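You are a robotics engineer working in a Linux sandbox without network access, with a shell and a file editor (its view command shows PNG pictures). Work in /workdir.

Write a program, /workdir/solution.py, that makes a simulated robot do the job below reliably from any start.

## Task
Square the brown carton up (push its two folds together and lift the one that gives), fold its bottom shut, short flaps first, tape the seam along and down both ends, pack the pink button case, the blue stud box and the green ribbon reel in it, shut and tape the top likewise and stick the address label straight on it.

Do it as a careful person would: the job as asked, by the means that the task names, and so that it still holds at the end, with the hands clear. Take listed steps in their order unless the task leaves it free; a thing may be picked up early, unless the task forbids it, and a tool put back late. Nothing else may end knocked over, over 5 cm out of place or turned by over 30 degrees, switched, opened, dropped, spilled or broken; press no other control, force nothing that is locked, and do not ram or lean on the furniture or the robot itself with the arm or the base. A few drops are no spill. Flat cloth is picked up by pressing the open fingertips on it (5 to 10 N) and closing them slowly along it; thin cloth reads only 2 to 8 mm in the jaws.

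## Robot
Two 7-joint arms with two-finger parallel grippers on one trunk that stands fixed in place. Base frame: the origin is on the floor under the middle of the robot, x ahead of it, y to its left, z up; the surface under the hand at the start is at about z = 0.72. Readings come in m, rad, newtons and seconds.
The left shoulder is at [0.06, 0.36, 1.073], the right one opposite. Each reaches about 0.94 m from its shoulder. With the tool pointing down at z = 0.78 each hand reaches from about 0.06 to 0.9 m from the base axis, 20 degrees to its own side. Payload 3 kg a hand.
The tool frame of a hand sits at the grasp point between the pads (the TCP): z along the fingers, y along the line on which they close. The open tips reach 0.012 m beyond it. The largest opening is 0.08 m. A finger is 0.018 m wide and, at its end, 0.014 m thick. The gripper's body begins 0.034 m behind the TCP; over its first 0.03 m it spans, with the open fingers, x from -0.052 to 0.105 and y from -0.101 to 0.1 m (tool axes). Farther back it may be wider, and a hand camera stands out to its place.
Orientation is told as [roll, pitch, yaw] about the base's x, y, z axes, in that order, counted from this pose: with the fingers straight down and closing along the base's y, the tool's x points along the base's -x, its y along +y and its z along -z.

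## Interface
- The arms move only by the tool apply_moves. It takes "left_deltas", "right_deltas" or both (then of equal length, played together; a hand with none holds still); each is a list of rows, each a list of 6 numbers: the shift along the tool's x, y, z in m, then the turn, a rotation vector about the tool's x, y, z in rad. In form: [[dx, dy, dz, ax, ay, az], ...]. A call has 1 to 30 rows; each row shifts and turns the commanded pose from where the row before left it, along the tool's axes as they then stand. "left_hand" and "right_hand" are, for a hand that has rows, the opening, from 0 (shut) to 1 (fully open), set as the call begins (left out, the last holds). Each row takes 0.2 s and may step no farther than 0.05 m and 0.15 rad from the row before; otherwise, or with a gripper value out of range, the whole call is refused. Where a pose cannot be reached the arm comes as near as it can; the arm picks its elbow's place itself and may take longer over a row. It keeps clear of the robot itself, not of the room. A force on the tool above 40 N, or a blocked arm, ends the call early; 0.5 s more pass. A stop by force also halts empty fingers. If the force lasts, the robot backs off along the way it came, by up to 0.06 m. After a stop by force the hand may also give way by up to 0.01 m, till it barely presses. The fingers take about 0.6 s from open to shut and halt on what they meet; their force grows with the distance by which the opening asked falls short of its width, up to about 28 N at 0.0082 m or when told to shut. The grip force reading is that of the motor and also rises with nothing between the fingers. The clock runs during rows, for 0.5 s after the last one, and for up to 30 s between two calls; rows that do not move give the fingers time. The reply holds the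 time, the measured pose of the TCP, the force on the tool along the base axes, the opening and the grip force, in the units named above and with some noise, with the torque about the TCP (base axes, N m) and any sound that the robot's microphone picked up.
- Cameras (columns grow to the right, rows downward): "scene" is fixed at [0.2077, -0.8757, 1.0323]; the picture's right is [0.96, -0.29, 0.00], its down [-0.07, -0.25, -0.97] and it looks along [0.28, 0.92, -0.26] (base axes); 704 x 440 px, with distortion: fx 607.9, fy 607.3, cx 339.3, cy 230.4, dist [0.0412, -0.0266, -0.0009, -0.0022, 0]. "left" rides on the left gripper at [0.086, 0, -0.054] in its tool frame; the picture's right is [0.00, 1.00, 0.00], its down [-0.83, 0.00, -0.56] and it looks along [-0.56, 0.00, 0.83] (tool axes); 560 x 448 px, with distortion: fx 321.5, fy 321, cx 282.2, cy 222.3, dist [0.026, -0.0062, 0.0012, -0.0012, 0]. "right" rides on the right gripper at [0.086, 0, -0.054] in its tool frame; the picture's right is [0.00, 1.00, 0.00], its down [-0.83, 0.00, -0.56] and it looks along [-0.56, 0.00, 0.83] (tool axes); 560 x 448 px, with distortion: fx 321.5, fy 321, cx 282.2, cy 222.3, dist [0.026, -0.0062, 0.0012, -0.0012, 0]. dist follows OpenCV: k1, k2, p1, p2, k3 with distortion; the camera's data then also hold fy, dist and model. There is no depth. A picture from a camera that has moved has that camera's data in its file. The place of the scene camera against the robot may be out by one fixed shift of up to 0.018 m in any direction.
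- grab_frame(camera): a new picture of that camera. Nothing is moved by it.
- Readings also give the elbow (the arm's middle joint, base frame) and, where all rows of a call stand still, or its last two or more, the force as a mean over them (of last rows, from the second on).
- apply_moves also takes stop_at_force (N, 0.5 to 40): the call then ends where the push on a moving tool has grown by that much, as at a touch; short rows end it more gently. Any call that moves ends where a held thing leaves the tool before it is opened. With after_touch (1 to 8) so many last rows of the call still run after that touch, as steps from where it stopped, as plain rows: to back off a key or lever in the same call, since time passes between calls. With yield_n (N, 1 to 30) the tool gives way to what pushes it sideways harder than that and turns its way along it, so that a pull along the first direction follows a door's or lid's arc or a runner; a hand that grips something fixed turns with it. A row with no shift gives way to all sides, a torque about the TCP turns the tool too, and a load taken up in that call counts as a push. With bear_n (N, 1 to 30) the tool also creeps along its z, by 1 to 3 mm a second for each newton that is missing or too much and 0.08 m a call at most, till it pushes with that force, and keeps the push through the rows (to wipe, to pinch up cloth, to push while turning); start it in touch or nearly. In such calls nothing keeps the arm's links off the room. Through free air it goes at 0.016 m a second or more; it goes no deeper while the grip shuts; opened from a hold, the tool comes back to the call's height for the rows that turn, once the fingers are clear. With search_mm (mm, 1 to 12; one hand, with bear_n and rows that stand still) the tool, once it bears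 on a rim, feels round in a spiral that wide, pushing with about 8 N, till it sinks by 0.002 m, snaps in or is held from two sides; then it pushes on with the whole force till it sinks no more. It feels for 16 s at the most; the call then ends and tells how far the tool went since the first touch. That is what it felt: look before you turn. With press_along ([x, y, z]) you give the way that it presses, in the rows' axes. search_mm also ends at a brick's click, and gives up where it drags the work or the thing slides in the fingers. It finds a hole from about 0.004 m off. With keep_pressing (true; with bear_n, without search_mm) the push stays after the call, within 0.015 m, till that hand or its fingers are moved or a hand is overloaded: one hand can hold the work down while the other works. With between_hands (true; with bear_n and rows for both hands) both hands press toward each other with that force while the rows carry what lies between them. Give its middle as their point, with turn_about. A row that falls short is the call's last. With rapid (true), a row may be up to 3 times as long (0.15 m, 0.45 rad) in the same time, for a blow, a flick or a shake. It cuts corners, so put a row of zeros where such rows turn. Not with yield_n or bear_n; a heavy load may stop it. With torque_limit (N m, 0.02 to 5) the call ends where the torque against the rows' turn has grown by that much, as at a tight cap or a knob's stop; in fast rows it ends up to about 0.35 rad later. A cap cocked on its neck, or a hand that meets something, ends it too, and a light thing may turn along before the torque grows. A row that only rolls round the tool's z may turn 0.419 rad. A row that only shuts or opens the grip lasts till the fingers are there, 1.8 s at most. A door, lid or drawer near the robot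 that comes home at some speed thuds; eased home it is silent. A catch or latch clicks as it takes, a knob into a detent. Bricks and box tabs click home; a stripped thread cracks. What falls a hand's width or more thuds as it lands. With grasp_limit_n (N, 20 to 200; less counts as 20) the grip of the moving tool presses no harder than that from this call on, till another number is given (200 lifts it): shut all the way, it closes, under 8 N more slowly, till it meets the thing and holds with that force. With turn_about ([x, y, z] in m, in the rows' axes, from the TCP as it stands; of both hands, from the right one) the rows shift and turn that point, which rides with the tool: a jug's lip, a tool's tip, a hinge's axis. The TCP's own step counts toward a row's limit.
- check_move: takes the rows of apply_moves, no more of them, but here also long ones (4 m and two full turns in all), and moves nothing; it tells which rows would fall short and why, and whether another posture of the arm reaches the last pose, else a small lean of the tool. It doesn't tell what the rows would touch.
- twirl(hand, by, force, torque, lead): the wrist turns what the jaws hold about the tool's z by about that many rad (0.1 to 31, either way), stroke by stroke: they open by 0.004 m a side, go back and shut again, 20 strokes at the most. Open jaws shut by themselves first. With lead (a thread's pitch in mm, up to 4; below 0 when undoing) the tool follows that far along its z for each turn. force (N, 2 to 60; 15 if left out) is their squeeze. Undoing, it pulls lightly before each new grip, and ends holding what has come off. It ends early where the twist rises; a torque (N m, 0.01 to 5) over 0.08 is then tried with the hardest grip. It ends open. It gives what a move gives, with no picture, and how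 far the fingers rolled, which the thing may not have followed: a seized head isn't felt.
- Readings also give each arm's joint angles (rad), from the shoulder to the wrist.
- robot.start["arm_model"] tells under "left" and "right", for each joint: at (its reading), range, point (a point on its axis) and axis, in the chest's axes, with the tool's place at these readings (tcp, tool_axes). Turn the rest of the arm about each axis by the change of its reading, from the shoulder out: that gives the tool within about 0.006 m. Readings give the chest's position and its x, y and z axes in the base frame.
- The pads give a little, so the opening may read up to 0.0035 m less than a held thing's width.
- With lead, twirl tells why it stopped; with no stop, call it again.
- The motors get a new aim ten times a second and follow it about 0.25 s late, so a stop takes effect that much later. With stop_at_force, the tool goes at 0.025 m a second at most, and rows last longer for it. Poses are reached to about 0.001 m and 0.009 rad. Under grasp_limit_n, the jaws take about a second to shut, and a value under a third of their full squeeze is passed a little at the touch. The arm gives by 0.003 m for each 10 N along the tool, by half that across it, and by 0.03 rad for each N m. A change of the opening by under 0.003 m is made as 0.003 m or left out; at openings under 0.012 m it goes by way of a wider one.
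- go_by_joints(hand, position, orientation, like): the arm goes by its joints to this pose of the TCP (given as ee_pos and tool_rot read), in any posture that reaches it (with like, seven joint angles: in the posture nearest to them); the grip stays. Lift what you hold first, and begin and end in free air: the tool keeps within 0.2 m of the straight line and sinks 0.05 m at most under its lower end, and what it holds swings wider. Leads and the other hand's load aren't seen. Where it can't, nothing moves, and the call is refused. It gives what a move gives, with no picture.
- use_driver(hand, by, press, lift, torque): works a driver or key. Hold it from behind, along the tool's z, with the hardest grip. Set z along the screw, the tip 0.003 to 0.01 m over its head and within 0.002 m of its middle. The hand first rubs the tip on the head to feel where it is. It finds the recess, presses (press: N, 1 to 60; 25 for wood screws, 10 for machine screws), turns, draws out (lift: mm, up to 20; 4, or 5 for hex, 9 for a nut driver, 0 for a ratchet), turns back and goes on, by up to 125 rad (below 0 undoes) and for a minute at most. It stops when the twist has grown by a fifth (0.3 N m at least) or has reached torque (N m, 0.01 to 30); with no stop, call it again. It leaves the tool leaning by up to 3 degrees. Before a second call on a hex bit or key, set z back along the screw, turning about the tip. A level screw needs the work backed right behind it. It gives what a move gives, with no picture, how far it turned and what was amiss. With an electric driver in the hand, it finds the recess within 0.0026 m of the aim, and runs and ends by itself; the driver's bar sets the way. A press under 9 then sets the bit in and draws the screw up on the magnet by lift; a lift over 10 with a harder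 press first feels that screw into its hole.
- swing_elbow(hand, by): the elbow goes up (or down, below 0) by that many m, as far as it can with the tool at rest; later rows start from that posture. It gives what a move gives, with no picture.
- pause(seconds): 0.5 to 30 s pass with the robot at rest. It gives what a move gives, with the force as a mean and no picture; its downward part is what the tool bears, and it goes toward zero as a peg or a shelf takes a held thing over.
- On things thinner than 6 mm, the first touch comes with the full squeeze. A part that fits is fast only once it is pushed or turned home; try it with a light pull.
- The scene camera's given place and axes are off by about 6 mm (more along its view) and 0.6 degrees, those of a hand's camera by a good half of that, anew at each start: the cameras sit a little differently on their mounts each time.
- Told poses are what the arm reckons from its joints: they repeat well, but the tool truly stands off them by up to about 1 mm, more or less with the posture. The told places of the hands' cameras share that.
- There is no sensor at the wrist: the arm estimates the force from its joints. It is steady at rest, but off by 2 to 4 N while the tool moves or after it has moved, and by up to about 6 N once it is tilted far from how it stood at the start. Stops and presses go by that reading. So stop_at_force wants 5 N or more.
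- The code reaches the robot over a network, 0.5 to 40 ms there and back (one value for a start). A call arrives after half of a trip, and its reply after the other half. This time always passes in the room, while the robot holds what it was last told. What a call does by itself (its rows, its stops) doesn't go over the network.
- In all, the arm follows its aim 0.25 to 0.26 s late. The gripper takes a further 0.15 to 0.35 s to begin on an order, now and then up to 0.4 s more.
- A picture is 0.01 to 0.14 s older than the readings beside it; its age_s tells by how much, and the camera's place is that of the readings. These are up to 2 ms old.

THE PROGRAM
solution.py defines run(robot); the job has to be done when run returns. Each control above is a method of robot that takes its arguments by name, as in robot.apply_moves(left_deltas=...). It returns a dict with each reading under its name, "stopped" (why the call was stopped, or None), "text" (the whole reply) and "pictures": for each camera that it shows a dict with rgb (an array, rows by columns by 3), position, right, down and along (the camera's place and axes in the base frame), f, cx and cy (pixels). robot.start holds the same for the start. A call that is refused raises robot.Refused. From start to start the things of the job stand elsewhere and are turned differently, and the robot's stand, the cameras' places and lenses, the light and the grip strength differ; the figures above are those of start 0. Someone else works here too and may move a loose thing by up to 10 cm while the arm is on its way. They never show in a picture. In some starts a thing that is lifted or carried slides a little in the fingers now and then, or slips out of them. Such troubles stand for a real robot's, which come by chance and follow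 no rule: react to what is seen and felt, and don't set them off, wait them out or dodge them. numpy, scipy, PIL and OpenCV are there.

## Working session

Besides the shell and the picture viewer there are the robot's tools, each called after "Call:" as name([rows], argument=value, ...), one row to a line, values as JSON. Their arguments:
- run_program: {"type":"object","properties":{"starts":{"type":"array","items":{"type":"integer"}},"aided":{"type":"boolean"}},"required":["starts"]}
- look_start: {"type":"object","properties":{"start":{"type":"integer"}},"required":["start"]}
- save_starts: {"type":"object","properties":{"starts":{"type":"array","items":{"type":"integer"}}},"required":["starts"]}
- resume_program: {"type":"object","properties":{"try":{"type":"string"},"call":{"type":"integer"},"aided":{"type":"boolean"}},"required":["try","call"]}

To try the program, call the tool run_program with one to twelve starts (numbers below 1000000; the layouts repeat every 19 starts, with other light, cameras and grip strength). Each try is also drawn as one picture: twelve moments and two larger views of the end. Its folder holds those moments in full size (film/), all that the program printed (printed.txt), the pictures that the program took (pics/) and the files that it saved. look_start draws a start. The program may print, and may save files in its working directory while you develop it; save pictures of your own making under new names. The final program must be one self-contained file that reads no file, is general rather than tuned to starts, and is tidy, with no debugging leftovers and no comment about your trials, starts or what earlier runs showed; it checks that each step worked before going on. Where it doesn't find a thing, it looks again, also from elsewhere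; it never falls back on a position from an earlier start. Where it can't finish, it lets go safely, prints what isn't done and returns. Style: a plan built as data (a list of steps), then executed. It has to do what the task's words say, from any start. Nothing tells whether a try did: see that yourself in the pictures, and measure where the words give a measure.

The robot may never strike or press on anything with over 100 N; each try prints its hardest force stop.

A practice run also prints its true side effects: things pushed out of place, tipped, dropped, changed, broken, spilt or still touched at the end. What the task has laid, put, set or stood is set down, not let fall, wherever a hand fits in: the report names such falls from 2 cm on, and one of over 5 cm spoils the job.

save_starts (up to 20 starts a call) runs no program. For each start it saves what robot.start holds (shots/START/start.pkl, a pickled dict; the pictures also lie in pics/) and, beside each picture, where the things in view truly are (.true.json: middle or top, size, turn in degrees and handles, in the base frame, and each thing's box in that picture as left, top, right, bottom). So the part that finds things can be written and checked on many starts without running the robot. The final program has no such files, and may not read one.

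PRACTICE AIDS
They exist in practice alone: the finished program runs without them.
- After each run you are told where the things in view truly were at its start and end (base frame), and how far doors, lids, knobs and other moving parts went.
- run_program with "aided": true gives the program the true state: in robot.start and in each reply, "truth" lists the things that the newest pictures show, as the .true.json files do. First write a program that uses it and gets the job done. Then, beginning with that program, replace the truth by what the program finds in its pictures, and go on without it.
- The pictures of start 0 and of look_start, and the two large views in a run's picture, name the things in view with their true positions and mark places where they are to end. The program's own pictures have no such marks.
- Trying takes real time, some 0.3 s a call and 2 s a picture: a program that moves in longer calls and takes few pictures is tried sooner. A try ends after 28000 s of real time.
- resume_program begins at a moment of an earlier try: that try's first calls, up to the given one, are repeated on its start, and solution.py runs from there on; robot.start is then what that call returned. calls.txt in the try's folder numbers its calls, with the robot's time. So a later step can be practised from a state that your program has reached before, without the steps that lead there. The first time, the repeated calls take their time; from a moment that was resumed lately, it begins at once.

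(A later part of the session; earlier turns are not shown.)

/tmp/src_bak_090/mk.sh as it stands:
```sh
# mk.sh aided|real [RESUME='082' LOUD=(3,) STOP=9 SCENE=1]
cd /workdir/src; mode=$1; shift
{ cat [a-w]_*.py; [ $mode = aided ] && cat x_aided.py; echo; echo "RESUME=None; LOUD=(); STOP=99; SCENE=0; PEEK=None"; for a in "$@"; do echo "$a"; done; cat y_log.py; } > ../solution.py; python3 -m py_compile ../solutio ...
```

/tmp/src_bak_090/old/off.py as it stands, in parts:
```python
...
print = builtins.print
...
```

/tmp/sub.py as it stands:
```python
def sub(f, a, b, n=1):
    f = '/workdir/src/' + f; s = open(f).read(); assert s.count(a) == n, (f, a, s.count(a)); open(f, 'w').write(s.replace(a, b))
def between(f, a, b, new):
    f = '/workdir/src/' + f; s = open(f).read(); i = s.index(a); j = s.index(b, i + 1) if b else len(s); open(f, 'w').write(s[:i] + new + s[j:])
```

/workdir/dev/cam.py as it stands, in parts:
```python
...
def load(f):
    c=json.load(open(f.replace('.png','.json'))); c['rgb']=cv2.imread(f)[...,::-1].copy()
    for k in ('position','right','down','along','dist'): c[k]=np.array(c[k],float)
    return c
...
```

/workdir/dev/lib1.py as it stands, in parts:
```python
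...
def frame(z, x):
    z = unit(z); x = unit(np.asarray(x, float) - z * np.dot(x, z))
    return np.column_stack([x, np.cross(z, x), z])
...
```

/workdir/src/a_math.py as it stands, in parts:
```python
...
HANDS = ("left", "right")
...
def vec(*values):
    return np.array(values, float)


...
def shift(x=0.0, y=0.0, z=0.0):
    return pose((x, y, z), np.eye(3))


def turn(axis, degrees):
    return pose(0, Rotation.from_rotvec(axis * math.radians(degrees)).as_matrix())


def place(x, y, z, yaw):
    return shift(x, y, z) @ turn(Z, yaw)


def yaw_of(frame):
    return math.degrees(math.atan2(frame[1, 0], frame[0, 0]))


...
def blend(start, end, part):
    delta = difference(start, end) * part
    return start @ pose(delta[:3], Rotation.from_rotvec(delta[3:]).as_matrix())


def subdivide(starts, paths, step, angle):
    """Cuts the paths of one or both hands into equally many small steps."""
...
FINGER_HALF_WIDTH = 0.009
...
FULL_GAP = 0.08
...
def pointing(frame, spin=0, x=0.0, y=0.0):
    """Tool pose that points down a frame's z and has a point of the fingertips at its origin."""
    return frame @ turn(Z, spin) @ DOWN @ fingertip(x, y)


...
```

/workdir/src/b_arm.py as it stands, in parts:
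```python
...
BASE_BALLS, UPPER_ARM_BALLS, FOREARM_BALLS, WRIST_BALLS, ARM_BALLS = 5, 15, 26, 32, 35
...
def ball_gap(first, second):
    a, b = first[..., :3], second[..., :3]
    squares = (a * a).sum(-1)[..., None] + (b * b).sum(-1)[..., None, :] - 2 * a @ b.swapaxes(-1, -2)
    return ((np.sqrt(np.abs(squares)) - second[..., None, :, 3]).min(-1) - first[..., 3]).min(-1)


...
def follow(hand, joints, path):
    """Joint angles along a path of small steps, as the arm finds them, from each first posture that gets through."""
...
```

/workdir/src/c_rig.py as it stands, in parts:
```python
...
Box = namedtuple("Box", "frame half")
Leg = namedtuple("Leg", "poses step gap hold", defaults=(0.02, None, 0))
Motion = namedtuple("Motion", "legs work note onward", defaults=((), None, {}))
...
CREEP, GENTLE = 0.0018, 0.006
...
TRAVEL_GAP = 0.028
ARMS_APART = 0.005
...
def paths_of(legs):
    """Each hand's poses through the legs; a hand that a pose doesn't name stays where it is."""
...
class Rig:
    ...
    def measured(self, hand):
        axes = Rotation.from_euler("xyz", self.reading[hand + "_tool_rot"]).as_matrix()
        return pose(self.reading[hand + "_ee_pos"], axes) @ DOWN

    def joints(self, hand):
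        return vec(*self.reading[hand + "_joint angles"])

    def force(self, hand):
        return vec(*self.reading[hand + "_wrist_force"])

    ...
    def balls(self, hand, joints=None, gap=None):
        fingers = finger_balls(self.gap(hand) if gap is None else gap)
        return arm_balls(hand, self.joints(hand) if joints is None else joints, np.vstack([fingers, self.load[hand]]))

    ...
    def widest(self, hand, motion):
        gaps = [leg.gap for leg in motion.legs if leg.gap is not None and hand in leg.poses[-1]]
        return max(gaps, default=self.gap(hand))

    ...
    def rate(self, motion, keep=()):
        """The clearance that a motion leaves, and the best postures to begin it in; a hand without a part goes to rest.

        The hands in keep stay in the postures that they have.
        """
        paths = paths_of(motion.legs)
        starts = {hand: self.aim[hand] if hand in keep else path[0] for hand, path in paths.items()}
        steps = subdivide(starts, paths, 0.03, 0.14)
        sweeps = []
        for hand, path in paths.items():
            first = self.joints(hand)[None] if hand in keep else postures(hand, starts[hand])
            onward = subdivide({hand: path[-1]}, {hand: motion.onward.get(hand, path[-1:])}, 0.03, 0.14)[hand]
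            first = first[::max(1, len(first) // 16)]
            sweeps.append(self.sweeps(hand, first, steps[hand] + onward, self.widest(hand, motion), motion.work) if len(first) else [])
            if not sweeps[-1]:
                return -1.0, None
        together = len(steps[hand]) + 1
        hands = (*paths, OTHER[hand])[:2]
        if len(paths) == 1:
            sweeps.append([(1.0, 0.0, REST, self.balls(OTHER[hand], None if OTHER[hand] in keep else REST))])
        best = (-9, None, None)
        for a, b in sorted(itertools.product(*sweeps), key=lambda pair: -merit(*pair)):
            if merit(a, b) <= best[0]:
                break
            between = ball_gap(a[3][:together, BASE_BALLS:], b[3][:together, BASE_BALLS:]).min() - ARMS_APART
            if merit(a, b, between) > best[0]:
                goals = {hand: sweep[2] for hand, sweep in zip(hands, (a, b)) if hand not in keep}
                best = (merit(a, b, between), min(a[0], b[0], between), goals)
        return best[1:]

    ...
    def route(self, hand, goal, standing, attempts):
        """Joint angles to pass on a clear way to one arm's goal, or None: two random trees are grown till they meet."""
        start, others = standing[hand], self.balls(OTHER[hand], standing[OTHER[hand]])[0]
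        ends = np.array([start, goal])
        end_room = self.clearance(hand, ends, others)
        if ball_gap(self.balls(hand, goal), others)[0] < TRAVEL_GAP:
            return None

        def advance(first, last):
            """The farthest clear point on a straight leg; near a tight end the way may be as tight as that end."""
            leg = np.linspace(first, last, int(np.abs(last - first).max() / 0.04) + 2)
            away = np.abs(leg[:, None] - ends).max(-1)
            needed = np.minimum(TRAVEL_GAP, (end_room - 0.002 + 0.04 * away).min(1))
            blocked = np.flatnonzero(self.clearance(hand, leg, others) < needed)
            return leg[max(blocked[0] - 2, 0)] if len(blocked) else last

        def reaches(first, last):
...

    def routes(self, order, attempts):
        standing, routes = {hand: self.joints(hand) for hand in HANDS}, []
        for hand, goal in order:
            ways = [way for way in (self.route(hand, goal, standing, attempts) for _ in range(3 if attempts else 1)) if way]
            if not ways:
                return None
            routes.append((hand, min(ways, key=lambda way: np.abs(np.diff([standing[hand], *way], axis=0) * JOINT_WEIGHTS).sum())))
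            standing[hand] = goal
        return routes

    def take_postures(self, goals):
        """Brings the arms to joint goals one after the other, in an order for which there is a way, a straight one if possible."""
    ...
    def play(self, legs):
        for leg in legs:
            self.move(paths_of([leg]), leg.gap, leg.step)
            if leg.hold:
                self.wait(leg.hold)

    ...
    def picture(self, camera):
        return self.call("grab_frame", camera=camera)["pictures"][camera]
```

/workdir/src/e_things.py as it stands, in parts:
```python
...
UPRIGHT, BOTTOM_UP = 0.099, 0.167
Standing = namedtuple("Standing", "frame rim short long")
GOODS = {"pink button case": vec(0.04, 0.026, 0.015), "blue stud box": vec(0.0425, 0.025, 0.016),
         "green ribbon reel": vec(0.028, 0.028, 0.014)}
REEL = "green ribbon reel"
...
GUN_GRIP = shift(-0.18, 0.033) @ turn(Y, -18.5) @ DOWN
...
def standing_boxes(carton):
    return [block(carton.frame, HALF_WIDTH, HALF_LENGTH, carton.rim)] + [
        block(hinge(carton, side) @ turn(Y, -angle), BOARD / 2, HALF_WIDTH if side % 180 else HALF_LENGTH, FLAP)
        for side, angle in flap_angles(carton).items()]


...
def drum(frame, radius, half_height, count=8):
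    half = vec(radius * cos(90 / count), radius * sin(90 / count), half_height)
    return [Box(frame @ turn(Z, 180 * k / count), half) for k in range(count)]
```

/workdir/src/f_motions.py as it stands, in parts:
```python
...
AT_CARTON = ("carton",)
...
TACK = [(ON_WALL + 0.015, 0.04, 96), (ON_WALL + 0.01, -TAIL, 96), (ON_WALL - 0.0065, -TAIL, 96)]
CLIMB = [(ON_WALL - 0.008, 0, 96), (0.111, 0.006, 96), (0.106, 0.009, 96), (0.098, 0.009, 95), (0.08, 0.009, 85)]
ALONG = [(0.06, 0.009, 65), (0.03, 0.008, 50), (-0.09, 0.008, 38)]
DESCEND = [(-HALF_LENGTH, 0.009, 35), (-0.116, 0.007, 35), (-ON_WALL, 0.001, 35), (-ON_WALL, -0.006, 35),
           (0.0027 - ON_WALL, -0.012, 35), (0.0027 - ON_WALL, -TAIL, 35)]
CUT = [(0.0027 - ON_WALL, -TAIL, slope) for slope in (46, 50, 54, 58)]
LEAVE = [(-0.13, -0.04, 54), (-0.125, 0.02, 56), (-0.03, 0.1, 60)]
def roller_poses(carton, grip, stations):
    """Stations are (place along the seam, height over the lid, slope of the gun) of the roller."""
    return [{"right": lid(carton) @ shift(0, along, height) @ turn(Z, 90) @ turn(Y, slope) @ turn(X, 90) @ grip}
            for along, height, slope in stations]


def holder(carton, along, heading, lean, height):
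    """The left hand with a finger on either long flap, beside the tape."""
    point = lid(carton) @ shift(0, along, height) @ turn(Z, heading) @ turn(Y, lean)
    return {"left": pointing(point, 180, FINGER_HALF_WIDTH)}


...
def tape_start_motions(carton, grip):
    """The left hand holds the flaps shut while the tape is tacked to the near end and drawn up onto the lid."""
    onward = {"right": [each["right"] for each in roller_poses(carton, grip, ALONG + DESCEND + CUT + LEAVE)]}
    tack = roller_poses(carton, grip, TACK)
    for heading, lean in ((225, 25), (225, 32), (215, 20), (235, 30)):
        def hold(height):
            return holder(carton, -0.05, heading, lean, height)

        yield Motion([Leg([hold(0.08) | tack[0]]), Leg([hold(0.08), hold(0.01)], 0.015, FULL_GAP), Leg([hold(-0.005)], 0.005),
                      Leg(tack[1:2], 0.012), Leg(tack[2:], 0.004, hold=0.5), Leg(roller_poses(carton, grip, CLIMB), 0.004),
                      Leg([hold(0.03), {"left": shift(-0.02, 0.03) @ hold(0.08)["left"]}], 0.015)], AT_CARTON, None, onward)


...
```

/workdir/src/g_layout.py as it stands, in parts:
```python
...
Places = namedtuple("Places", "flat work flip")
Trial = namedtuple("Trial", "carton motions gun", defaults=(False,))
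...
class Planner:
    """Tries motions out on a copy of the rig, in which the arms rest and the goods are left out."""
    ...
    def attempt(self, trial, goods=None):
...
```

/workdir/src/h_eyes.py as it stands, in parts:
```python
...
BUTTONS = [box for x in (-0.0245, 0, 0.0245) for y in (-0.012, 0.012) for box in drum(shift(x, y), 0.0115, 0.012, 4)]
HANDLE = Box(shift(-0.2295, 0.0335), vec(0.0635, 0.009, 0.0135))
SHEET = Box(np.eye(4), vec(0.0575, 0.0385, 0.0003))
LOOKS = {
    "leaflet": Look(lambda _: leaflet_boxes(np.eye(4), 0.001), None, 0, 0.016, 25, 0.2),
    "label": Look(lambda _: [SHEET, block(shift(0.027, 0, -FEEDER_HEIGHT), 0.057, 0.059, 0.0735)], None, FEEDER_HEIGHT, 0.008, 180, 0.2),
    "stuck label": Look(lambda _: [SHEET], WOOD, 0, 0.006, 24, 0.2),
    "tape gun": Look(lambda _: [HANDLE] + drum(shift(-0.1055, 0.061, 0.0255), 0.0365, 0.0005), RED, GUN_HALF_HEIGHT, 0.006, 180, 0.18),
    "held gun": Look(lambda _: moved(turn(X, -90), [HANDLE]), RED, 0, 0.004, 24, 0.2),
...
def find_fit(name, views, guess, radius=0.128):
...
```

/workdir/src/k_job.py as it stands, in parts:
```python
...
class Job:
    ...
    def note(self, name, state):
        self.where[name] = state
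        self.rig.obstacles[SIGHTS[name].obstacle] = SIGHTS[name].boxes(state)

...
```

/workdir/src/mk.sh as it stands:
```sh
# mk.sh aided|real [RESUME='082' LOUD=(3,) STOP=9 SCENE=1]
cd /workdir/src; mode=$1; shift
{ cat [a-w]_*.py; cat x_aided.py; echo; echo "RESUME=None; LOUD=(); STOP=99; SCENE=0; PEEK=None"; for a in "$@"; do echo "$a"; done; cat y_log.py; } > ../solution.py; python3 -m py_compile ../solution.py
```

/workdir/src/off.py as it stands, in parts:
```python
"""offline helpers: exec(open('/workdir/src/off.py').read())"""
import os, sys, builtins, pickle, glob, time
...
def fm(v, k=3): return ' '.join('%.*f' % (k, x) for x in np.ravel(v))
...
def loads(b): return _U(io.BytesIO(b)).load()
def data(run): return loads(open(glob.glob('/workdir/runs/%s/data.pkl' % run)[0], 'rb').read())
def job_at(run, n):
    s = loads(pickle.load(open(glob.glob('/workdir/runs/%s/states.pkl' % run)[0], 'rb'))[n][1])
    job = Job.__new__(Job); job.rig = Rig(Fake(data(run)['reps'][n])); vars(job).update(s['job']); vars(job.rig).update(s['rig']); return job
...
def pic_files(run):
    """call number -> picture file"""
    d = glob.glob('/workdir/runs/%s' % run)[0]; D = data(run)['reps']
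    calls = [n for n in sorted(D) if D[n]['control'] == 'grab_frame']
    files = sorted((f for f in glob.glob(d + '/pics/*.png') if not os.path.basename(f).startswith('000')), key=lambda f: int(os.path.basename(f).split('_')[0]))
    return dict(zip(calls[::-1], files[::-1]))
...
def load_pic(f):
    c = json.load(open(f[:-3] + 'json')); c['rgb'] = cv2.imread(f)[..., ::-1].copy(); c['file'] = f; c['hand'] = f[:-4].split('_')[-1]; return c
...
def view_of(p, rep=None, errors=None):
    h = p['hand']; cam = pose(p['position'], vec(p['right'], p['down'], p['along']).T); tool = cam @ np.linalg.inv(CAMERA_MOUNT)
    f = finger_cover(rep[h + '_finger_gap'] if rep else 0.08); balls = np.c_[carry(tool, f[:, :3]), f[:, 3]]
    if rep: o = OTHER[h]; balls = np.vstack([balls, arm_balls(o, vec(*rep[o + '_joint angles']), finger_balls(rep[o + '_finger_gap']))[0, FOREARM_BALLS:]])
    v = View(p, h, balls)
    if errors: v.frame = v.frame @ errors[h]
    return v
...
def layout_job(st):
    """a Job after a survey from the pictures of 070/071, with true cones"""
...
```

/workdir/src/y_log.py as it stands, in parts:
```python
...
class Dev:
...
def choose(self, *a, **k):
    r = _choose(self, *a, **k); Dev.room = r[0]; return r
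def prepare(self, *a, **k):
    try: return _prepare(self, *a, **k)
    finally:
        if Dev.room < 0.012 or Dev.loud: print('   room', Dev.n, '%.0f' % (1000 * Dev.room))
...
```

```bash
cd /workdir; cat src/b_arm.py; sed -n 1,94p src/e_things.py
```

```text
# ---------------------------------------------------------------- model of the arms

LINKS = [(0, 0, 0), (0, 0, -1), (0, 0.316, 1), (0.0825, 0, 1), (-0.0825, 0.384, -1), (0, 0, 1), (0.088, 0, 1)]
FLANGE_TO_TCP = 0.207
JOINT_LOW = vec(-2.862, -1.728, -2.862, 0.105, -2.862, -0.576, -3.648)
JOINT_HIGH = vec(2.862, 1.728, 2.862, 3.037, 2.862, 3.124, 2.077)
RIGHT_LINKS = [np.array(balls) for balls in (
    [(0, -.07, 0, .06), (0, -.02, 0, .06), (0, 0, -.12, .06), (0, 0, -.18, .062), (0, 0, -.26, .08)],
    [(0, 0, .02, .06), (0, 0, .07, .06), (0, -.07, .03, .055), (0, -.12, 0, .058), (0, -.17, 0, .058)],
    [(0, 0, -.06, .055), (0, 0, -.1, .058), (.04, .03, -.035, .055), (.0825, .06, 0, .053), (.0825, .02, 0, .053)],
    [(0, 0, .02, .053), (0, 0, .06, .053), (-.04, .035, .03, .055), (-.0825, .105, 0, .058), (-.0825, .06, 0, .055)],
    [(0, 0, -.22, .056), (0, .047, -.18, .05), (0, 0, -.17, .055), (0, .062, -.135, .05), (0, .072, -.09, .048),
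     (0, .078, -.05, .049), (0, .045, 0, .05), (0, .08, 0, .052)],
    [(0, 0, 0, .05), (.045, .015, 0, .05), (.088, .05, 0, .056), (.088, -.01, 0, .05)],
    [(0, 0, .075, .046), (.035, .035, .082, .028), (.048, .048, .085, .022)])]
LINK_BALLS = {"right": RIGHT_LINKS,
              "left": [balls * ((1, 1, -1, 1) if index % 2 else (1, -1, 1, 1)) for index, balls in enumerate(RIGHT_LINKS)]}
BASE_BALLS, UPPER_ARM_BALLS, FOREARM_BALLS, WRIST_BALLS, ARM_BALLS = 5, 15, 26, 32, 35
HAND_BALLS = np.array(
    [(0, y, -.054, .021) for y in np.linspace(-.083, .083, 7)] + [(0, y, -.08, .03) for y in np.linspace(-.072, .072, 5)]
    + [(-.037, y, z, .017) for y in (-.004, .004) for z in (-.06, -.075)]
    + [(x, y, z, .015) for x, z in ((.083, -.07), (.101, -.058)) for y in (-.01, .01)] + [(.055, 0, -.095, .016)])
NOTHING = np.zeros((0, 4))


def joint_signs(hand):
    mirror = -SIDE[hand]
    return vec(mirror, 1, mirror, -1, mirror, -1, mirror), vec(0, 0, 0, 0, 0, math.pi, mirror * math.pi / 4)


def shoulder(hand):
    return vec(0.06, 0.36 * SIDE[hand], 1.073)


def hand_mount(hand):
    return turn(Z, 180 + 45 * SIDE[hand])[:3, :3]


def link_step(index, angles):
    length, offset, twist = LINKS[index]
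    tilt = np.array([[1, 0, 0], [0, 0, -twist], [0, twist, 0]]) if twist else np.eye(3)
    spin = np.zeros((len(angles), 3, 3))
    spin[:, 0, 0] = spin[:, 1, 1] = np.cos(angles)
    spin[:, 1, 0] = np.sin(angles)
    spin[:, 0, 1], spin[:, 2, 2] = -spin[:, 1, 0], 1
    return X * length + tilt[:, 2] * offset, tilt @ spin


def link_frames(hand, joints):
    """Origins and axes of the seven links and the tool, for rows of joint angles."""
    signs, zero = joint_signs(hand)
    angles = np.atleast_2d(joints) * signs + zero
    origin, axes, frames = shoulder(hand)[None], np.eye(3)[None], []
    for index in range(7):
        offset, rotation = link_step(index, angles[:, index])
        origin, axes = origin + axes @ offset + np.zeros((len(angles), 1)), axes @ rotation
        frames.append((origin, axes))
    return frames + [(origin + axes[:, :, 2] * FLANGE_TO_TCP, axes @ hand_mount(hand))]


def tool_pose(hand, joints):
    origin, axes = link_frames(hand, joints)[-1]
    return pose(origin[0], axes[0])


def finger_balls(gap):
    return np.array([(0, side * (gap / 2 + y), z, radius) for side in (-1, 1)
                     for y, z, radius in ((.007, .003, .009), (.014, -.02, .013))])


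def finger_cover(gap):
    """Balls that cover the fingers in their own camera's picture."""
    return np.array([(0, side * (gap / 2 + y), z, radius) for side in (-1, 1)
                     for y, z, radius in ((.007, .004, .011), (.009, -.005, .012), (.015, -.018, .014), (.02, -.03, .017))])


def placed_balls(origins, axes, balls):
    result = np.empty((len(origins), len(balls), 4), np.float32)
    result[..., :3], result[..., 3] = origins[:, None] + balls[:, :3] @ axes.swapaxes(1, 2), balls[:, 3]
    return result


def arm_balls(hand, joints, extra=NOTHING):
    """Balls that enclose the arm, the hand and whatever extra rides with the tool."""
    groups = LINK_BALLS[hand] + [np.vstack([HAND_BALLS, extra])]
    return np.concatenate([placed_balls(*frame, balls) for frame, balls in zip(link_frames(hand, joints), groups)], 1)


def ball_gap(first, second):
    a, b = first[..., :3], second[..., :3]
    squares = (a * a).sum(-1)[..., None] + (b * b).sum(-1)[..., None, :] - 2 * a @ b.swapaxes(-1, -2)
    return ((np.sqrt(np.abs(squares)) - second[..., None, :, 3]).min(-1) - first[..., 3]).min(-1)


def own_gap(balls):
    """How far the wrist, the hand and its load stay from their own arm."""
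    gap = ball_gap(balls[..., ARM_BALLS:, :], balls[..., :UPPER_ARM_BALLS, :])
    gap = np.minimum(gap, ball_gap(balls[..., FOREARM_BALLS:ARM_BALLS, :], balls[..., :BASE_BALLS, :]))
    load = balls[..., ARM_BALLS + len(HAND_BALLS):, :]
    return np.minimum(gap, ball_gap(load, balls[..., :FOREARM_BALLS + 2, :])) if load.shape[-2] else gap


def joint_margin(joints):
    return np.minimum(joints - JOINT_LOW, JOINT_HIGH - joints).min(-1)


def postures(hand, target, margin=0.2, count=120):
    """All joint angles that reach a pose, sampled along the last joint."""
    signs, zero = joint_signs(hand)
    last = np.linspace(JOINT_LOW[6] + margin, JOINT_HIGH[6] - margin, count) * signs[6] + zero[6]
    offset, rotation = link_step(6, last)
    axes6 = target[:3, :3] @ hand_mount(hand).T @ rotation.transpose(0, 2, 1)
    back = shoulder(hand) - (target[:3, 3] - FLANGE_TO_TCP * target[:3, 2] - axes6 @ offset)
    upper, fore, knee = LINKS[2][1], LINKS[4][1], LINKS[3][0]
    a, b = math.hypot(upper, knee), math.hypot(fore, knee)
    found = []
    with np.errstate(invalid="ignore"):
        elbow = np.arccos((a * a + b * b - (back ** 2).sum(1)) / (2 * a * b))
        elbow += math.atan2(upper, knee) + math.atan2(fore, knee) - 2 * math.pi
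        across = np.sign(knee - knee * np.cos(elbow) - upper * np.sin(elbow))
        along = knee * np.sin(elbow) - upper * np.cos(elbow) - fore
        back6 = np.einsum("nji,nj->ni", axes6, back)
        rise = np.arcsin(along / np.hypot(back6[:, 0], back6[:, 1]))
        for bend in (rise, math.pi - rise):
            bend = (bend - np.arctan2(back6[:, 1], back6[:, 0]) + 1) % (2 * math.pi) - 1
            axes5 = axes6 @ link_step(5, bend)[1].transpose(0, 2, 1)
            back5 = np.einsum("nji,nj->ni", axes5, back)
            twist = np.arctan2(-back5[:, 1] * across, back5[:, 0] * across)
            axes3 = axes5 @ link_step(4, twist)[1].transpose(0, 2, 1) @ link_step(3, elbow)[1].transpose(0, 2, 1)
            for s in (1, -1):
                found.append(np.stack([np.arctan2(s * axes3[:, 1, 2], s * axes3[:, 0, 2]), s * np.arccos(axes3[:, 2, 2]),
                                       np.arctan2(s * axes3[:, 2, 1], -s * axes3[:, 2, 0]), elbow, twist, bend, last], 1))
    joints = (np.vstack(found) - zero) * signs
    return joints[joint_margin(joints) > margin]


def joint_step(hand, joints, target):
    """A damped least-motion step toward a pose that spares joints at their limits; gives the joints and the former error."""
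    frames = link_frames(hand, joints)
    tcp, axes = frames[-1]
    spins = np.stack([frame[1][:, :, 2] for frame in frames[:7]], 1) * joint_signs(hand)[0][:, None]
    levers = tcp[:, None] - np.stack([frame[0] for frame in frames[:7]], 1)
    columns = np.concatenate([np.cross(spins, levers), spins], -1)
    error = np.c_[target[:3, 3] - tcp, np.cross(axes.transpose(0, 2, 1), target[:3, :3].T).sum(1) / 2]
    for _ in range(2):
        change = (columns @ np.linalg.solve(columns.transpose(0, 2, 1) @ columns + 2e-5 * np.eye(6), error[..., None]))[..., 0]
        change /= np.maximum(1, np.abs(change).max(1, keepdims=True) / 0.3)
        beyond = (joints + change < JOINT_LOW + 0.03) | (joints + change > JOINT_HIGH - 0.03)
        if not beyond.any():
            break
        columns[beyond] = 0
    return joints + change, np.linalg.norm(error * (1, 1, 1, 0.2, 0.2, 0.2), axis=1)


def follow(hand, joints, path):
    """Joint angles along a path of small steps, as the arm finds them, from each first posture that gets through."""
    ways = np.array(np.atleast_2d(joints), float)[:, None]
    for target in path:
        joints, error = joint_step(hand, ways[:, -1], target)
        for _ in range(4):
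            far = error > 0.004
            if far.any():
                joints[far], error[far] = joint_step(hand, joints[far], target)
        ways = np.concatenate([ways, joints[:, None]], 1)[(error <= 0.004) & (joint_margin(joints) > 0)]
        if not len(ways):
            break
    return ways


# ---------------------------------------------------------------- the things and their measures

HALF_WIDTH, HALF_LENGTH, WALL, FLAP, BOARD = 0.0735, 0.1085, 0.096, 0.0717, 0.0035
LEFT_FOLD, RIGHT_FOLD, SHORT_WALL = 0.105, -0.245, 0.14
HALF_TUBE = 0.119
UPRIGHT, BOTTOM_UP = 0.099, 0.167
Standing = namedtuple("Standing", "frame rim short long")
GOODS = {"pink button case": vec(0.04, 0.026, 0.015), "blue stud box": vec(0.0425, 0.025, 0.016),
         "green ribbon reel": vec(0.028, 0.028, 0.014)}
REEL = "green ribbon reel"
GUN_HALF_HEIGHT, HANDLE_WIDTH = 0.029, 0.0218
GUN_GRIP = shift(-0.18, 0.033) @ turn(Y, -18.5) @ DOWN
GUN_BALLS = np.array([(0, 0, -0.015, 0.015), (0, 0, 0.015, 0.015), (-0.04, 0.02, 0, 0.034), (-0.106, 0.06, 0, 0.058)]
                     + [(x, 0.033, 0, 0.019) for x in np.arange(-0.18, -0.29, -0.026)])
LABEL_HALF = vec(0.057, 0.038)
FEEDER_HEIGHT = 0.075
LABEL_BALLS = np.array([(x, 0, z, 0.025) for x in (-0.02, 0.02) for z in (0.03, 0.06, 0.09)])


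def block(frame, half_x, half_y, height):
    """A box that stands on a frame."""
    return Box(frame @ shift(z=height / 2), vec(half_x, half_y, height / 2))


def flat_boxes(frame):
    return [block(frame @ shift(y=(LEFT_FOLD + RIGHT_FOLD) / 2), HALF_TUBE, (LEFT_FOLD - RIGHT_FOLD) / 2, 0.012)]


def tube_boxes(frame, half=HALF_TUBE):
    return [block(frame, half, HALF_LENGTH + 0.005, 2 * HALF_WIDTH)]


def hinge(carton, side):
    """Frame of an upper flap's hinge, with x out of the wall; the long walls are at 0 and 180 degrees."""
    long = side % 180 == 0
    return carton.frame @ turn(Z, side) @ shift(0.072 if long else 0.105, 0, carton.rim - (0 if long else 0.004))


def on_flap(angle, reach, off):
    """A point beside a flap that is folded inward by the angle: so far from the hinge, so far off its outer face."""
    return shift(off * cos(angle) - reach * sin(angle), 0, reach * cos(angle) + off * sin(angle))


def flap_angles(carton):
    return dict(zip((0, 180, 90, 270), np.r_[np.broadcast_to(carton.long, 2), np.broadcast_to(carton.short, 2)]))


def standing_boxes(carton):
    return [block(carton.frame, HALF_WIDTH, HALF_LENGTH, carton.rim)] + [
        block(hinge(carton, side) @ turn(Y, -angle), BOARD / 2, HALF_WIDTH if side % 180 else HALF_LENGTH, FLAP)
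        for side, angle in flap_angles(carton).items()]


def lid(carton):
    """Frame in the middle of the shut flaps' outer face, with y along the seam."""
    return carton.frame @ shift(z=carton.rim + BOARD / 2)


def gun_boxes(frame):
    """The gun's frame sits in its roller, with x along the handle and y toward the roll."""
    roll = [Box(frame @ shift(-0.106, 0.06) @ turn(Z, angle), vec(0.05, 0.0225, GUN_HALF_HEIGHT)) for angle in (0, 45, 90, 135)]
    return roll + [Box(frame @ shift(-0.03, 0.015), vec(0.045, 0.028, GUN_HALF_HEIGHT)),
                   Box(frame @ shift(-0.23, 0.033), vec(0.066, 0.012, 0.016))]


def feeder_boxes(label):
    """The label's frame sits in its middle, with x away from the end that juts out."""
    return [block(label @ shift(0.026, 0, -FEEDER_HEIGHT), 0.06, 0.06, FEEDER_HEIGHT), Box(label, vec(*LABEL_HALF, 0.001))]


def table_boxes(corner, thickness=0.2):
    """The table's frame sits at its near left corner."""
    return [block(corner @ shift(0.29, -1, -thickness), 0.29, 1, thickness)]


def wall_boxes(corner):
    return [block(corner @ shift(0.68), 0.1, 2, 1)]


def leaflet_boxes(frame, thickness=0.044):
    """The leaflet's frame sits in the middle of its lower edge."""
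    return [block(frame @ shift(z=0.005) @ turn(Y, 30) @ shift(thickness / 2), thickness / 2, 0.21, 0.297)]


def goods_boxes(name, frame):
    """A little smaller than the thing, since a hand may pass close by it."""
    half = GOODS[name] - (0.004, 0.004, 0)
    if name == REEL:
        return [Box(frame @ turn(Z, angle), half * (0.97, 0.4, 1)) for angle in (0, 45, 90, 135)]
    return [Box(frame, half)]
```

```bash
cd /workdir; cat > /tmp/r2.py <<'E'
exec(open('/workdir/src/off.py').read())
run,n0,n='092_start22',182,190
job=job_at(run,n0); rig=job.rig; D=data(run); rig.reading=dict(D['reps'][n]); rig.aim={h:rig.measured(h) for h in HANDS}
c=job.where['carton']._replace(short=90,long=90)
room,goals,m=rig.choose(tape_start_motions(c,GUN_GRIP))
print(room); paths=paths_of(m.legs); steps=subdivide({h:p[0] for h,p in paths.items()},paths,0.03,0.14)
B={}
for h in HANDS:
    q=follow(h,goals[h],steps[h])[0]; B[h]=rig.balls(h,q,rig.widest(h,m)); print(h,len(q),fm(q[0],2),fm(q[-1],2))
d=np.linalg.norm(B['left'][:,:,None,:3]-B['right'][:,None,:,:3],axis=-1)-B['left'][:,:,None,3]-B['right'][:,None,:,3]
for k in range(0,len(d),3): print(k,'%.3f'%d[k].min(),np.unravel_index(d[k].argmin(),d[k].shape), '%.3f'%d[k,5:,5:].min())
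E
python3 /tmp/r2.py
```

```text
0.030267898
left 25 1.73 0.81 -0.77 1.36 0.10 1.17 1.61 1.84 0.70 -0.81 1.56 0.06 1.10 1.63
right 25 2.51 -1.34 -1.52 1.67 -0.10 1.85 1.61 2.21 -1.43 -1.48 1.93 -0.16 1.83 1.43
0 0.015 (np.int64(27), np.int64(0)) 0.035
3 0.015 (np.int64(27), np.int64(0)) 0.035
6 -0.000 (np.int64(27), np.int64(0)) 0.040
9 -0.007 (np.int64(25), np.int64(0)) 0.047
12 -0.008 (np.int64(25), np.int64(0)) 0.060
15 -0.008 (np.int64(25), np.int64(0)) 0.060
18 -0.009 (np.int64(25), np.int64(0)) 0.079
21 -0.010 (np.int64(27), np.int64(0)) 0.067
24 0.010 (np.int64(27), np.int64(0)) 0.046
```

```bash
cd /workdir; cat /tmp/t.py; cat > /tmp/e1.py <<'E'
exec(open('/tmp/sub.py').read())
sub('c_rig.py',"between = ball_gap(a[3][:together, BASE_BALLS:], b[3][:together, BASE_BALLS:]).min() - ARMS_APART","between = ball_gap(a[3][:together], b[3][:together]).min() - ARMS_APART")
sub('c_rig.py','''        if ball_gap(self.balls(hand, goal), others)[0] < TRAVEL_GAP:
            return None

''','''
''')
sub('c_rig.py','''    def routes(self, order, attempts):
        standing, routes = {hand: self.joints(hand) for hand in HANDS}, []
        for hand, goal in order:
            ways''','''    def routes(self, order, attempts):
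        """A route for each (hand, goal) in the order, or None. No arm goes nearer to the other one than it has to be in the end."""
        def apart_at(joints):
            return ball_gap(*(self.balls(hand, joints[hand]) for hand in HANDS))[0]

        standing, routes = {hand: self.joints(hand) for hand in HANDS}, []
        needed = min(TRAVEL_GAP, apart_at(standing | dict(order)))
        for hand, goal in order:
            if apart_at(standing | {hand: goal}) < needed:
                return None
            ways''')
sub('h_eyes.py','HANDLE = Box(shift(-0.2295, 0.0335), vec(0.0635, 0.009, 0.0135))','HANDLE = Box(shift(-0.2295, 0.0335), vec(0.0635, 0.009, 0.0155))')
E
python3 /tmp/e1.py
cat > /tmp/g.py <<'E'
exec(open('/workdir/src/off.py').read())
C=[]
for run in ('091_start16','092_start20','092_start23','092_start25','092_start22','092_start26'):
    D=data(run); st=pickle.load(open('/workdir/runs/%s/states.pkl'%run,'rb')); err=loads(st[max(st)][1])['eyes']['errors']; P=pic_files(run)
    for kind in ('find','confirm'):
      for L in [l for l in D['looks'] if l[1]=='tape gun' and l[0]==kind][:1]:
        C.append((run,[view_of(load_pic(P[n]),D['reps'][n],err) for n in L[2]],L[3],L[4]))
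for hz in (0.0135,0.0145,0.0155):
    H=Box(HANDLE.frame,vec(0.0635,0.009,hz)); LOOKS['tape gun']=LOOKS['tape gun']._replace(shape=lambda _: [H]+drum(shift(-0.1055, 0.061, 0.0255), 0.0365, 0.0005))
    out=[]
    for run,v,g,t in C:
        f=find_fit('tape gun',v,g,0.03); d=np.linalg.inv(t@shift(-0.18,0.033))@f.frame@shift(-0.18,0.033)
        out.append('%.2f %s %.1f'%(f.support,fm(d[:2,3]*1000,0),yaw_of(d)))
    print(hz,' | '.join(out))
E
python3 /tmp/g.py
```

```text
exec(open('/workdir/src/off.py').read())
for st in (range(int(sys.argv[1]),19,2) if len(sys.argv)<3 else map(int,sys.argv[2:])):
    job=layout_job(st); rig=job.rig; L=np.array(rig.L[:2]); t=time.time(); P=Planner(rig); rooms=[]; pf='/tmp/off/places_%d.pkl'%st
    def bp(c,m,tr,f=P.best_place):
        fr,sw=f(c,m,tr); rooms.append(min(m(fr),*(P.attempt(x)[0] for x in tr(fr)))); return fr,sw
    P.best_place=bp
    if os.environ.get('PLAN') or not os.path.exists(pf):
        try: pl,swept=P.places(*(job.where[name] for name in ("flat carton", "tape gun", "label")))
        except Trouble as e: print(st,e,rooms); continue
        pickle.dump((tuple(pl),swept),open(pf,'wb'))
    pl,swept=pickle.load(open(pf,'rb')); pl=Places(*pl)
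    t1=time.time()-t; out=[]; job.places,job.swept=pl,swept
    def act(name,motions):
        r,_,m=rig.choose(motions(job.where[name])); e=list(m.legs[-1].poses[-1].values())[0]
        out.append('%s %s->%s %s %d'%(name[:4],fm(job.where[name][:2,3]-L,2),fm(e[:2,3]-L,2),m.note or 'slide',1000*r)); return m
    job.act=act; job.locate=job.note
    job.make_room()
    out.append('gap '+fm([1000*box_gap(swept,rig.obstacles[n]) for n in GOODS],0))
    job.note('carton',Standing(pl.work,UPRIGHT,0,-59))
    for n in GOODS: job.loosen(n); out.append('%d'%(1000*job.grip_room(n,job.where[n]))); del rig.obstacles[n]
    print(st,'%.0fs %.0fs'%(t1,time.time()-t),'|',' | '.join('%s %d'%(fm(f[:2,3]-L,2),round(yaw_of(f))) for f in pl) if rooms else '',fm(vec(*rooms)*1000,0),'; '.join(out),flush=True)
0.0135 0.48 1 0 -0.1 | 0.36 4 -1 0.8 | 0.43 -0 0 -0.6 | 0.37 -2 1 -0.9 | 0.45 -0 1 -1.0 | 0.38 -2 2 -1.7 | 0.44 -0 -0 -0.5 | 0.31 0 1 -0.9 | 0.47 1 0 -0.6 | 0.40 -0 -2 0.3 | 0.45 0 0 -0.2 | 0.38 0 0 -0.7
0.0145 0.48 1 0 -0.1 | 0.37 3 2 -0.6 | 0.43 -0 0 -0.6 | 0.37 -2 1 -0.9 | 0.45 -0 1 -0.9 | 0.40 -1 -0 -0.2 | 0.44 -0 -0 -0.5 | 0.32 0 1 -0.8 | 0.47 1 0 -0.6 | 0.41 -0 -1 0.3 | 0.45 1 0 -0.2 | 0.38 0 0 -0.7
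0.0155 0.48 1 0 -0.1 | 0.38 3 1 -0.4 | 0.43 -0 0 -0.6 | 0.39 -1 -1 0.4 | 0.45 -0 1 -0.9 | 0.40 -1 -0 -0.1 | 0.44 -0 -1 -0.4 | 0.33 0 1 -0.7 | 0.47 1 0 -0.6 | 0.41 0 -1 0.3 | 0.45 1 0 -0.2 | 0.39 0 0 -0.7
```

```bash
cd /workdir; cat > /tmp/h.py <<'E'
exec(open('/workdir/src/off.py').read())
def variant(carton,along,heading,lean):
    grip=GUN_GRIP
    onward = {"right": [each["right"] for each in roller_poses(carton, grip, ALONG + DESCEND + CUT + LEAVE)]}
    tack = roller_poses(carton, grip, TACK)
    hold=lambda height: holder(carton, along, heading, lean, height)
    return Motion([Leg([hold(0.08) | tack[0]]), Leg([hold(0.08), hold(0.01)], 0.015, FULL_GAP), Leg([hold(-0.005)], 0.005),
                      Leg(tack[1:2], 0.012), Leg(tack[2:], 0.004, hold=0.5), Leg(roller_poses(carton, grip, CLIMB), 0.004),
                      Leg([hold(0.03), {"left": shift(-0.02, 0.03) @ hold(0.08)["left"]}], 0.015)], AT_CARTON, None, onward)
sts=[1,3,5,6,7,9,12,14]
J={}
for st in sts:
    job=layout_job(st); pl=Places(*pickle.load(open('/tmp/off/places_%d.pkl'%st,'rb'))[0]); J[st]=(Planner(job.rig),pl.work)
print([ (st,fm(w[:2,3],2),round(yaw_of(w))) for st,(P,w) in J.items()])
V=[(a,h,l) for a in (-0.05,-0.07) for h,l in ((225,25),(225,32),(215,20),(235,30),(200,20),(250,25),(240,18),(225,12),(270,25),(210,35))]
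for v in V[int(sys.argv[1])::2]:
    out=[]
    for st,(P,w) in J.items():
        for rim in (BOTTOM_UP,UPRIGHT):
            c=Standing(w,rim,90,90); P.attempt(Trial(standing_boxes(c),[],True)) if 0 else None
            r=P.attempt(Trial(standing_boxes(c),[variant(c,*v)],True))[0]; out.append('%3d'%max(-99,1000*r))
        out.append('|')
    print('%-18s'%(v,),' '.join(out),flush=True)
E
(OMP_NUM_THREADS=1 python3 /tmp/h.py 0 > /tmp/o0 & OMP_NUM_THREADS=1 python3 /tmp/h.py 1 > /tmp/o1; wait); cat /tmp/o0; tail -n +2 /tmp/o1
```

```text
[(1, '0.42 -0.14', -19), (3, '0.40 -0.23', -16), (5, '0.40 -0.27', -16), (6, '0.40 -0.16', -16), (7, '0.47 -0.17', -22), (9, '0.47 -0.19', -22), (12, '0.48 -0.25', -32), (14, '0.40 -0.18', -16)]
(-0.05, 225, 25)    30  41 |  -2  35 |  -2  39 |  34  41 |   9  16 |   7  19 |  23  36 |  41  36 |
(-0.05, 215, 20)    36  36 |  29  34 |  19  34 |  34  34 |  20  35 |  19  33 |  32  33 |  33  34 |
(-0.05, 200, 20)    24  24 |  24  24 |  22  24 |  24  24 |  22  23 |  22  24 |  24  24 |  24  24 |
(-0.05, 240, 18)    34  34 |   0  31 |   1  27 |  32  28 |   6  -6 |   4   2 |  17  26 |  33  32 |
(-0.05, 270, 25)    -5  19 | -99 -99 | -99 -99 |  -1  18 | -30   9 | -26  12 | -99  24 |   0  -9 |
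(-0.07, 225, 25)    31  36 |  -4  31 |  -3  27 |  34  30 |  -7  -7 |  -8  -4 |   6  20 |  23  37 |
(-0.07, 215, 20)    31  39 |  22  36 |  22  42 |  35  40 |   3  17 |   2  16 |  13  17 |  34  35 |
(-0.07, 200, 20)    42  42 |  33  42 |  15  42 |  40  42 |  12  17 |  11  21 |  18  37 |  37  40 |
(-0.07, 240, 18)    28  18 |  -4  23 |  -1  15 |  29  24 | -12 -17 | -14  -8 |   0  -3 |  20  28 |
(-0.07, 270, 25)   -13  15 | -99 -99 | -99 -99 |  -9  -7 | -34  10 | -25  11 | -99 -99 | -16  -7 |
(-0.05, 225, 32)    31  40 |   9  35 |   7  20 |  22  37 |   5   1 |   3   2 |  20  36 |  19  35 |
(-0.05, 235, 30)    34  27 |   6  22 |  -1   7 |   1  38 | -11   5 | -12   7 |   3   7 |   0  40 |
(-0.05, 250, 25)    19  11 |  -3   9 | -99  -3 |  -7  28 | -37  -9 | -30   1 | -10   6 |   0  25 |
(-0.05, 225, 12)    25  25 |  17  23 |   4  23 |  23  23 |  19  19 |  18  15 |  22  25 |  22  23 |
(-0.05, 210, 35)    47  47 |  13  24 |  12  21 |  36  40 |  21  39 |  19  35 |  31  45 |  26  33 |
(-0.07, 225, 32)    31  37 |   6  26 |  -3  12 |   9  29 |  -9   4 | -10  10 |   0  11 |   5  29 |
(-0.07, 235, 30)    20  19 |  -5  11 | -99  -2 |  -3  38 | -37   5 | -28  11 | -24  10 |   1  30 |
(-0.07, 250, 25)     4   9 | -15  -3 | -99 -99 | -19  22 | -43  -9 | -29   3 | -33   8 | -17  13 |
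(-0.07, 225, 12)    29  32 |  31  31 |  11  33 |  32  33 |  10  18 |   9  19 |  16  31 |  33  29 |
(-0.07, 210, 35)    41  40 |   6  18 |   3  12 |  23  30 |   8  28 |   7  24 |  19  43 |  17  21 |
```

```bash
cd /workdir; cat > /tmp/e1.py <<'E'
exec(open('/tmp/sub.py').read())
sub('f_motions.py',"((225, 25), (225, 32), (215, 20), (235, 30))","((225, 25), (215, 20), (215, 28), (210, 35))")
E
python3 /tmp/e1.py; cat > /tmp/g.py <<'E'
exec(open('/workdir/src/off.py').read())
def tr(run,a,b):
    D=data(run)['reps']; print(run)
    for n in range(a,b):
        r=D[n]
        if r['control']!='apply_moves': continue
        h=max(HANDS,key=lambda h:np.abs(vec(*r[h+'_ee_pos'])-D[n-1][h+'_ee_pos']).sum()); aim=D[n+1]['aim'][h]
        if r[h+'_ee_pos'][2]<0.8: print(n,h[0],'t%.1f'%r['t'],'p',fm(r[h+'_ee_pos'],4),'e',fm((vec(*r[h+'_ee_pos'])-aim[:3,3])*1000,1),'rot',fm(np.degrees(r[h+'_tool_rot']),0),'F',fm(r[h+'_wrist_force'],1),'g',r[h+'_finger_gap'])
tr('092_start24',37,62); tr('092_start26',37,62); tr('092_start23',37,52);tr('092_start20',37,46); tr('092_start25',37,60)
E
python3 /tmp/g.py
```

```text
092_start24
41 l t80.3 p 0.4893 -0.0232 0.7791 e 0.2 -0.1 0.4 rot 0 25 -140 F 0.6 1.6 1.9 g 0.0205
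43 l t83.1 p 0.4891 -0.0233 0.7669 e -0.0 -0.2 1.7 rot 0 25 -140 F -2.0 1.0 8.0 g 0.0205
44 l t86.0 p 0.4895 -0.0237 0.7670 e -0.3 0.8 1.8 rot 0 25 -170 F -1.0 -0.5 3.5 g 0.0205
53 l t103.8 p 0.4915 -0.0240 0.7788 e 0.4 -0.3 0.1 rot 0 25 -141 F -0.2 1.8 1.2 g 0.0196
55 l t106.5 p 0.4910 -0.0239 0.7671 e -0.1 -0.2 1.9 rot 0 25 -141 F 2.1 -0.3 4.6 g 0.0196
56 l t109.4 p 0.4908 -0.0251 0.7669 e -0.9 0.0 1.7 rot 0 25 -171 F 0.1 0.2 3.8 g 0.0193
092_start26
40 l t79.2 p 0.5212 0.0629 0.7786 e 0.3 -0.5 -0.1 rot 0 25 153 F -0.6 0.2 1.1 g 0.0198
42 l t81.9 p 0.5211 0.0635 0.7670 e 0.2 0.1 1.8 rot 0 25 153 F -0.1 -0.9 5.9 g 0.0197
43 l t87.2 p 0.5804 0.0815 0.7669 e -0.4 0.1 1.7 rot 0 25 -147 F -2.1 -2.2 6.4 g 0.0198
52 l t105.7 p 0.5733 0.0742 0.7787 e 0.4 0.5 0.0 rot -0 25 -177 F -0.9 -0.7 1.8 g 0.0198
54 l t108.3 p 0.5729 0.0736 0.7669 e 0.0 -0.1 1.7 rot -0 25 -177 F -0.9 0.7 4.4 g 0.0194
55 l t111.3 p 0.5724 0.1185 0.7670 e -0.5 -0.2 1.8 rot -0 25 -177 F -0.9 -3.4 4.8 g 0.0199
092_start23
41 l t81.6 p 0.4814 0.1372 0.7755 e -0.6 -0.5 -0.5 rot -0 -0 134 F 0.6 0.1 -0.5 g 0.02
43 l t84.2 p 0.4817 0.1377 0.7645 e -0.3 -0.0 2.0 rot -0 0 134 F -0.5 1.1 4.9 g 0.02
44 l t89.5 p 0.4377 0.1376 0.7645 e 0.7 -0.1 2.0 rot -0 0 74 F 2.1 1.4 5.4 g 0.02
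092_start20
39 l t77.4 p 0.4840 0.1063 0.7761 e 0.2 0.0 0.1 rot -0 -0 -20 F -0.4 -0.3 -0.7 g 0.0194
41 l t80.1 p 0.4840 0.1061 0.7643 e 0.2 -0.2 1.8 rot 0 -0 -20 F -1.5 -0.6 4.5 g 0.0194
42 l t83.0 p 0.4990 0.1212 0.7642 e 0.2 -0.1 1.7 rot 0 0 10 F -0.8 -2.5 4.4 g 0.0194
092_start25
41 l t81.3 p 0.4129 0.1057 0.7785 e -0.3 0.1 -0.2 rot 0 25 128 F -0.5 0.5 0.5 g 0.0199
43 l t84.0 p 0.4131 0.1059 0.7667 e -0.1 0.3 1.5 rot 0 25 128 F -0.6 1.3 6.2 g 0.0199
44 l t89.3 p 0.4738 0.1676 0.7667 e -0.4 0.7 1.5 rot 0 25 159 F -2.1 -1.2 4.6 g 0.0198
53 l t107.8 p 0.4659 0.1568 0.7784 e 0.2 0.0 -0.3 rot -0 -25 12 F -0.4 -0.6 -0.1 g 0.0204
55 l t110.5 p 0.4657 0.1567 0.7672 e -0.0 -0.1 2.0 rot -0 -25 12 F -0.9 0.2 4.5 g 0.0204
56 l t113.5 p 0.4809 0.1254 0.7673 e 0.3 0.2 2.1 rot 0 -25 -19 F 0.5 0.6 6.9 g 0.0204
```

```bash
cd /workdir; cat > /tmp/e.py <<'E'
def experiment(job):
    rig = job.rig; Dev.step = 1
    def slides(name, start, end, depth, lean, gap):
        for spin, hand in itertools.product(range(0, 360, 45), HANDS):
            def at(part, height):
                top = blend(start, end, part) @ shift(z=GOODS[name][2] + height) @ turn(Z, spin)
                return {hand: pointing(top @ turn(Y, lean), 0, -FINGER_HALF_WIDTH * np.sign(lean))}
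            yield Motion([Leg([at(0, 0.05), at(0, 0.012)], gap=gap), Leg([at(0, -depth)], CREEP),
                      Leg([at(part, -depth) for part in np.linspace(0.25, 1, 4)], 0.004), Leg([at(1, 0.12)])], (name,))
    for name, d in (('blue stud box', vec(0.0, -0.05)), (REEL, vec(-0.05, -0.0)), ('pink button case', vec(0, -0.05))):
      sign = 1
      for depth, lean, gap, rot in ((0.0015, 25, 0.02, 0), (0.004, 25, 0.02, 0), (0.004, 0, 0.02, 0), (0.0015, 0, 0.02, 0), (0.004, 0, 0.03, 30), (0.006, 25, 0.02, 0))[:6 if name[0] == 'b' else 4]:
        a = job.where[name]; b = shift(*sign * d) @ a @ turn(Z, rot); sign = -sign
        m = rig.prepare(slides(name, a, b, depth, lean, gap)); rig.play(m.legs[:3]); h = next(iter(m.legs[0].poses[0])); F = rig.force(h); rig.play(m.legs[3:])
        T = rig.picture(h)['truth']
        if name not in T: T = rig.picture('scene')['truth']
        t = T[name]; c = place(*t['centre'][:2], a[2, 3], t['yaw']); job.note(name, c)
        print('SLIDE', name[:4], depth, lean, gap, rot, 'F', fm(F, 1), 'spin', '%.0f' % yaw_of(np.linalg.inv(a) @ rig.aim[h]), 'moved', fm((c - a)[:2, 3] * 1000, 0), 'want', fm((b - a)[:2, 3] * 1000, 0), 'rot %.0f' % ((yaw_of(np.linalg.inv(a) @ c) + 90) % 180 - 90))
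E
bash src/mk.sh real "RESUME='092_start26'" "$(cat /tmp/e.py)"; grep -n "^3[4-7] " runs/092_start26/calls.txt
```

```text
34:34 39.2 s go_by_joints
35:35 40.3 s apply_moves
36:36 40.3 s grab_frame
37:37 72.3 s go_by_joints
```

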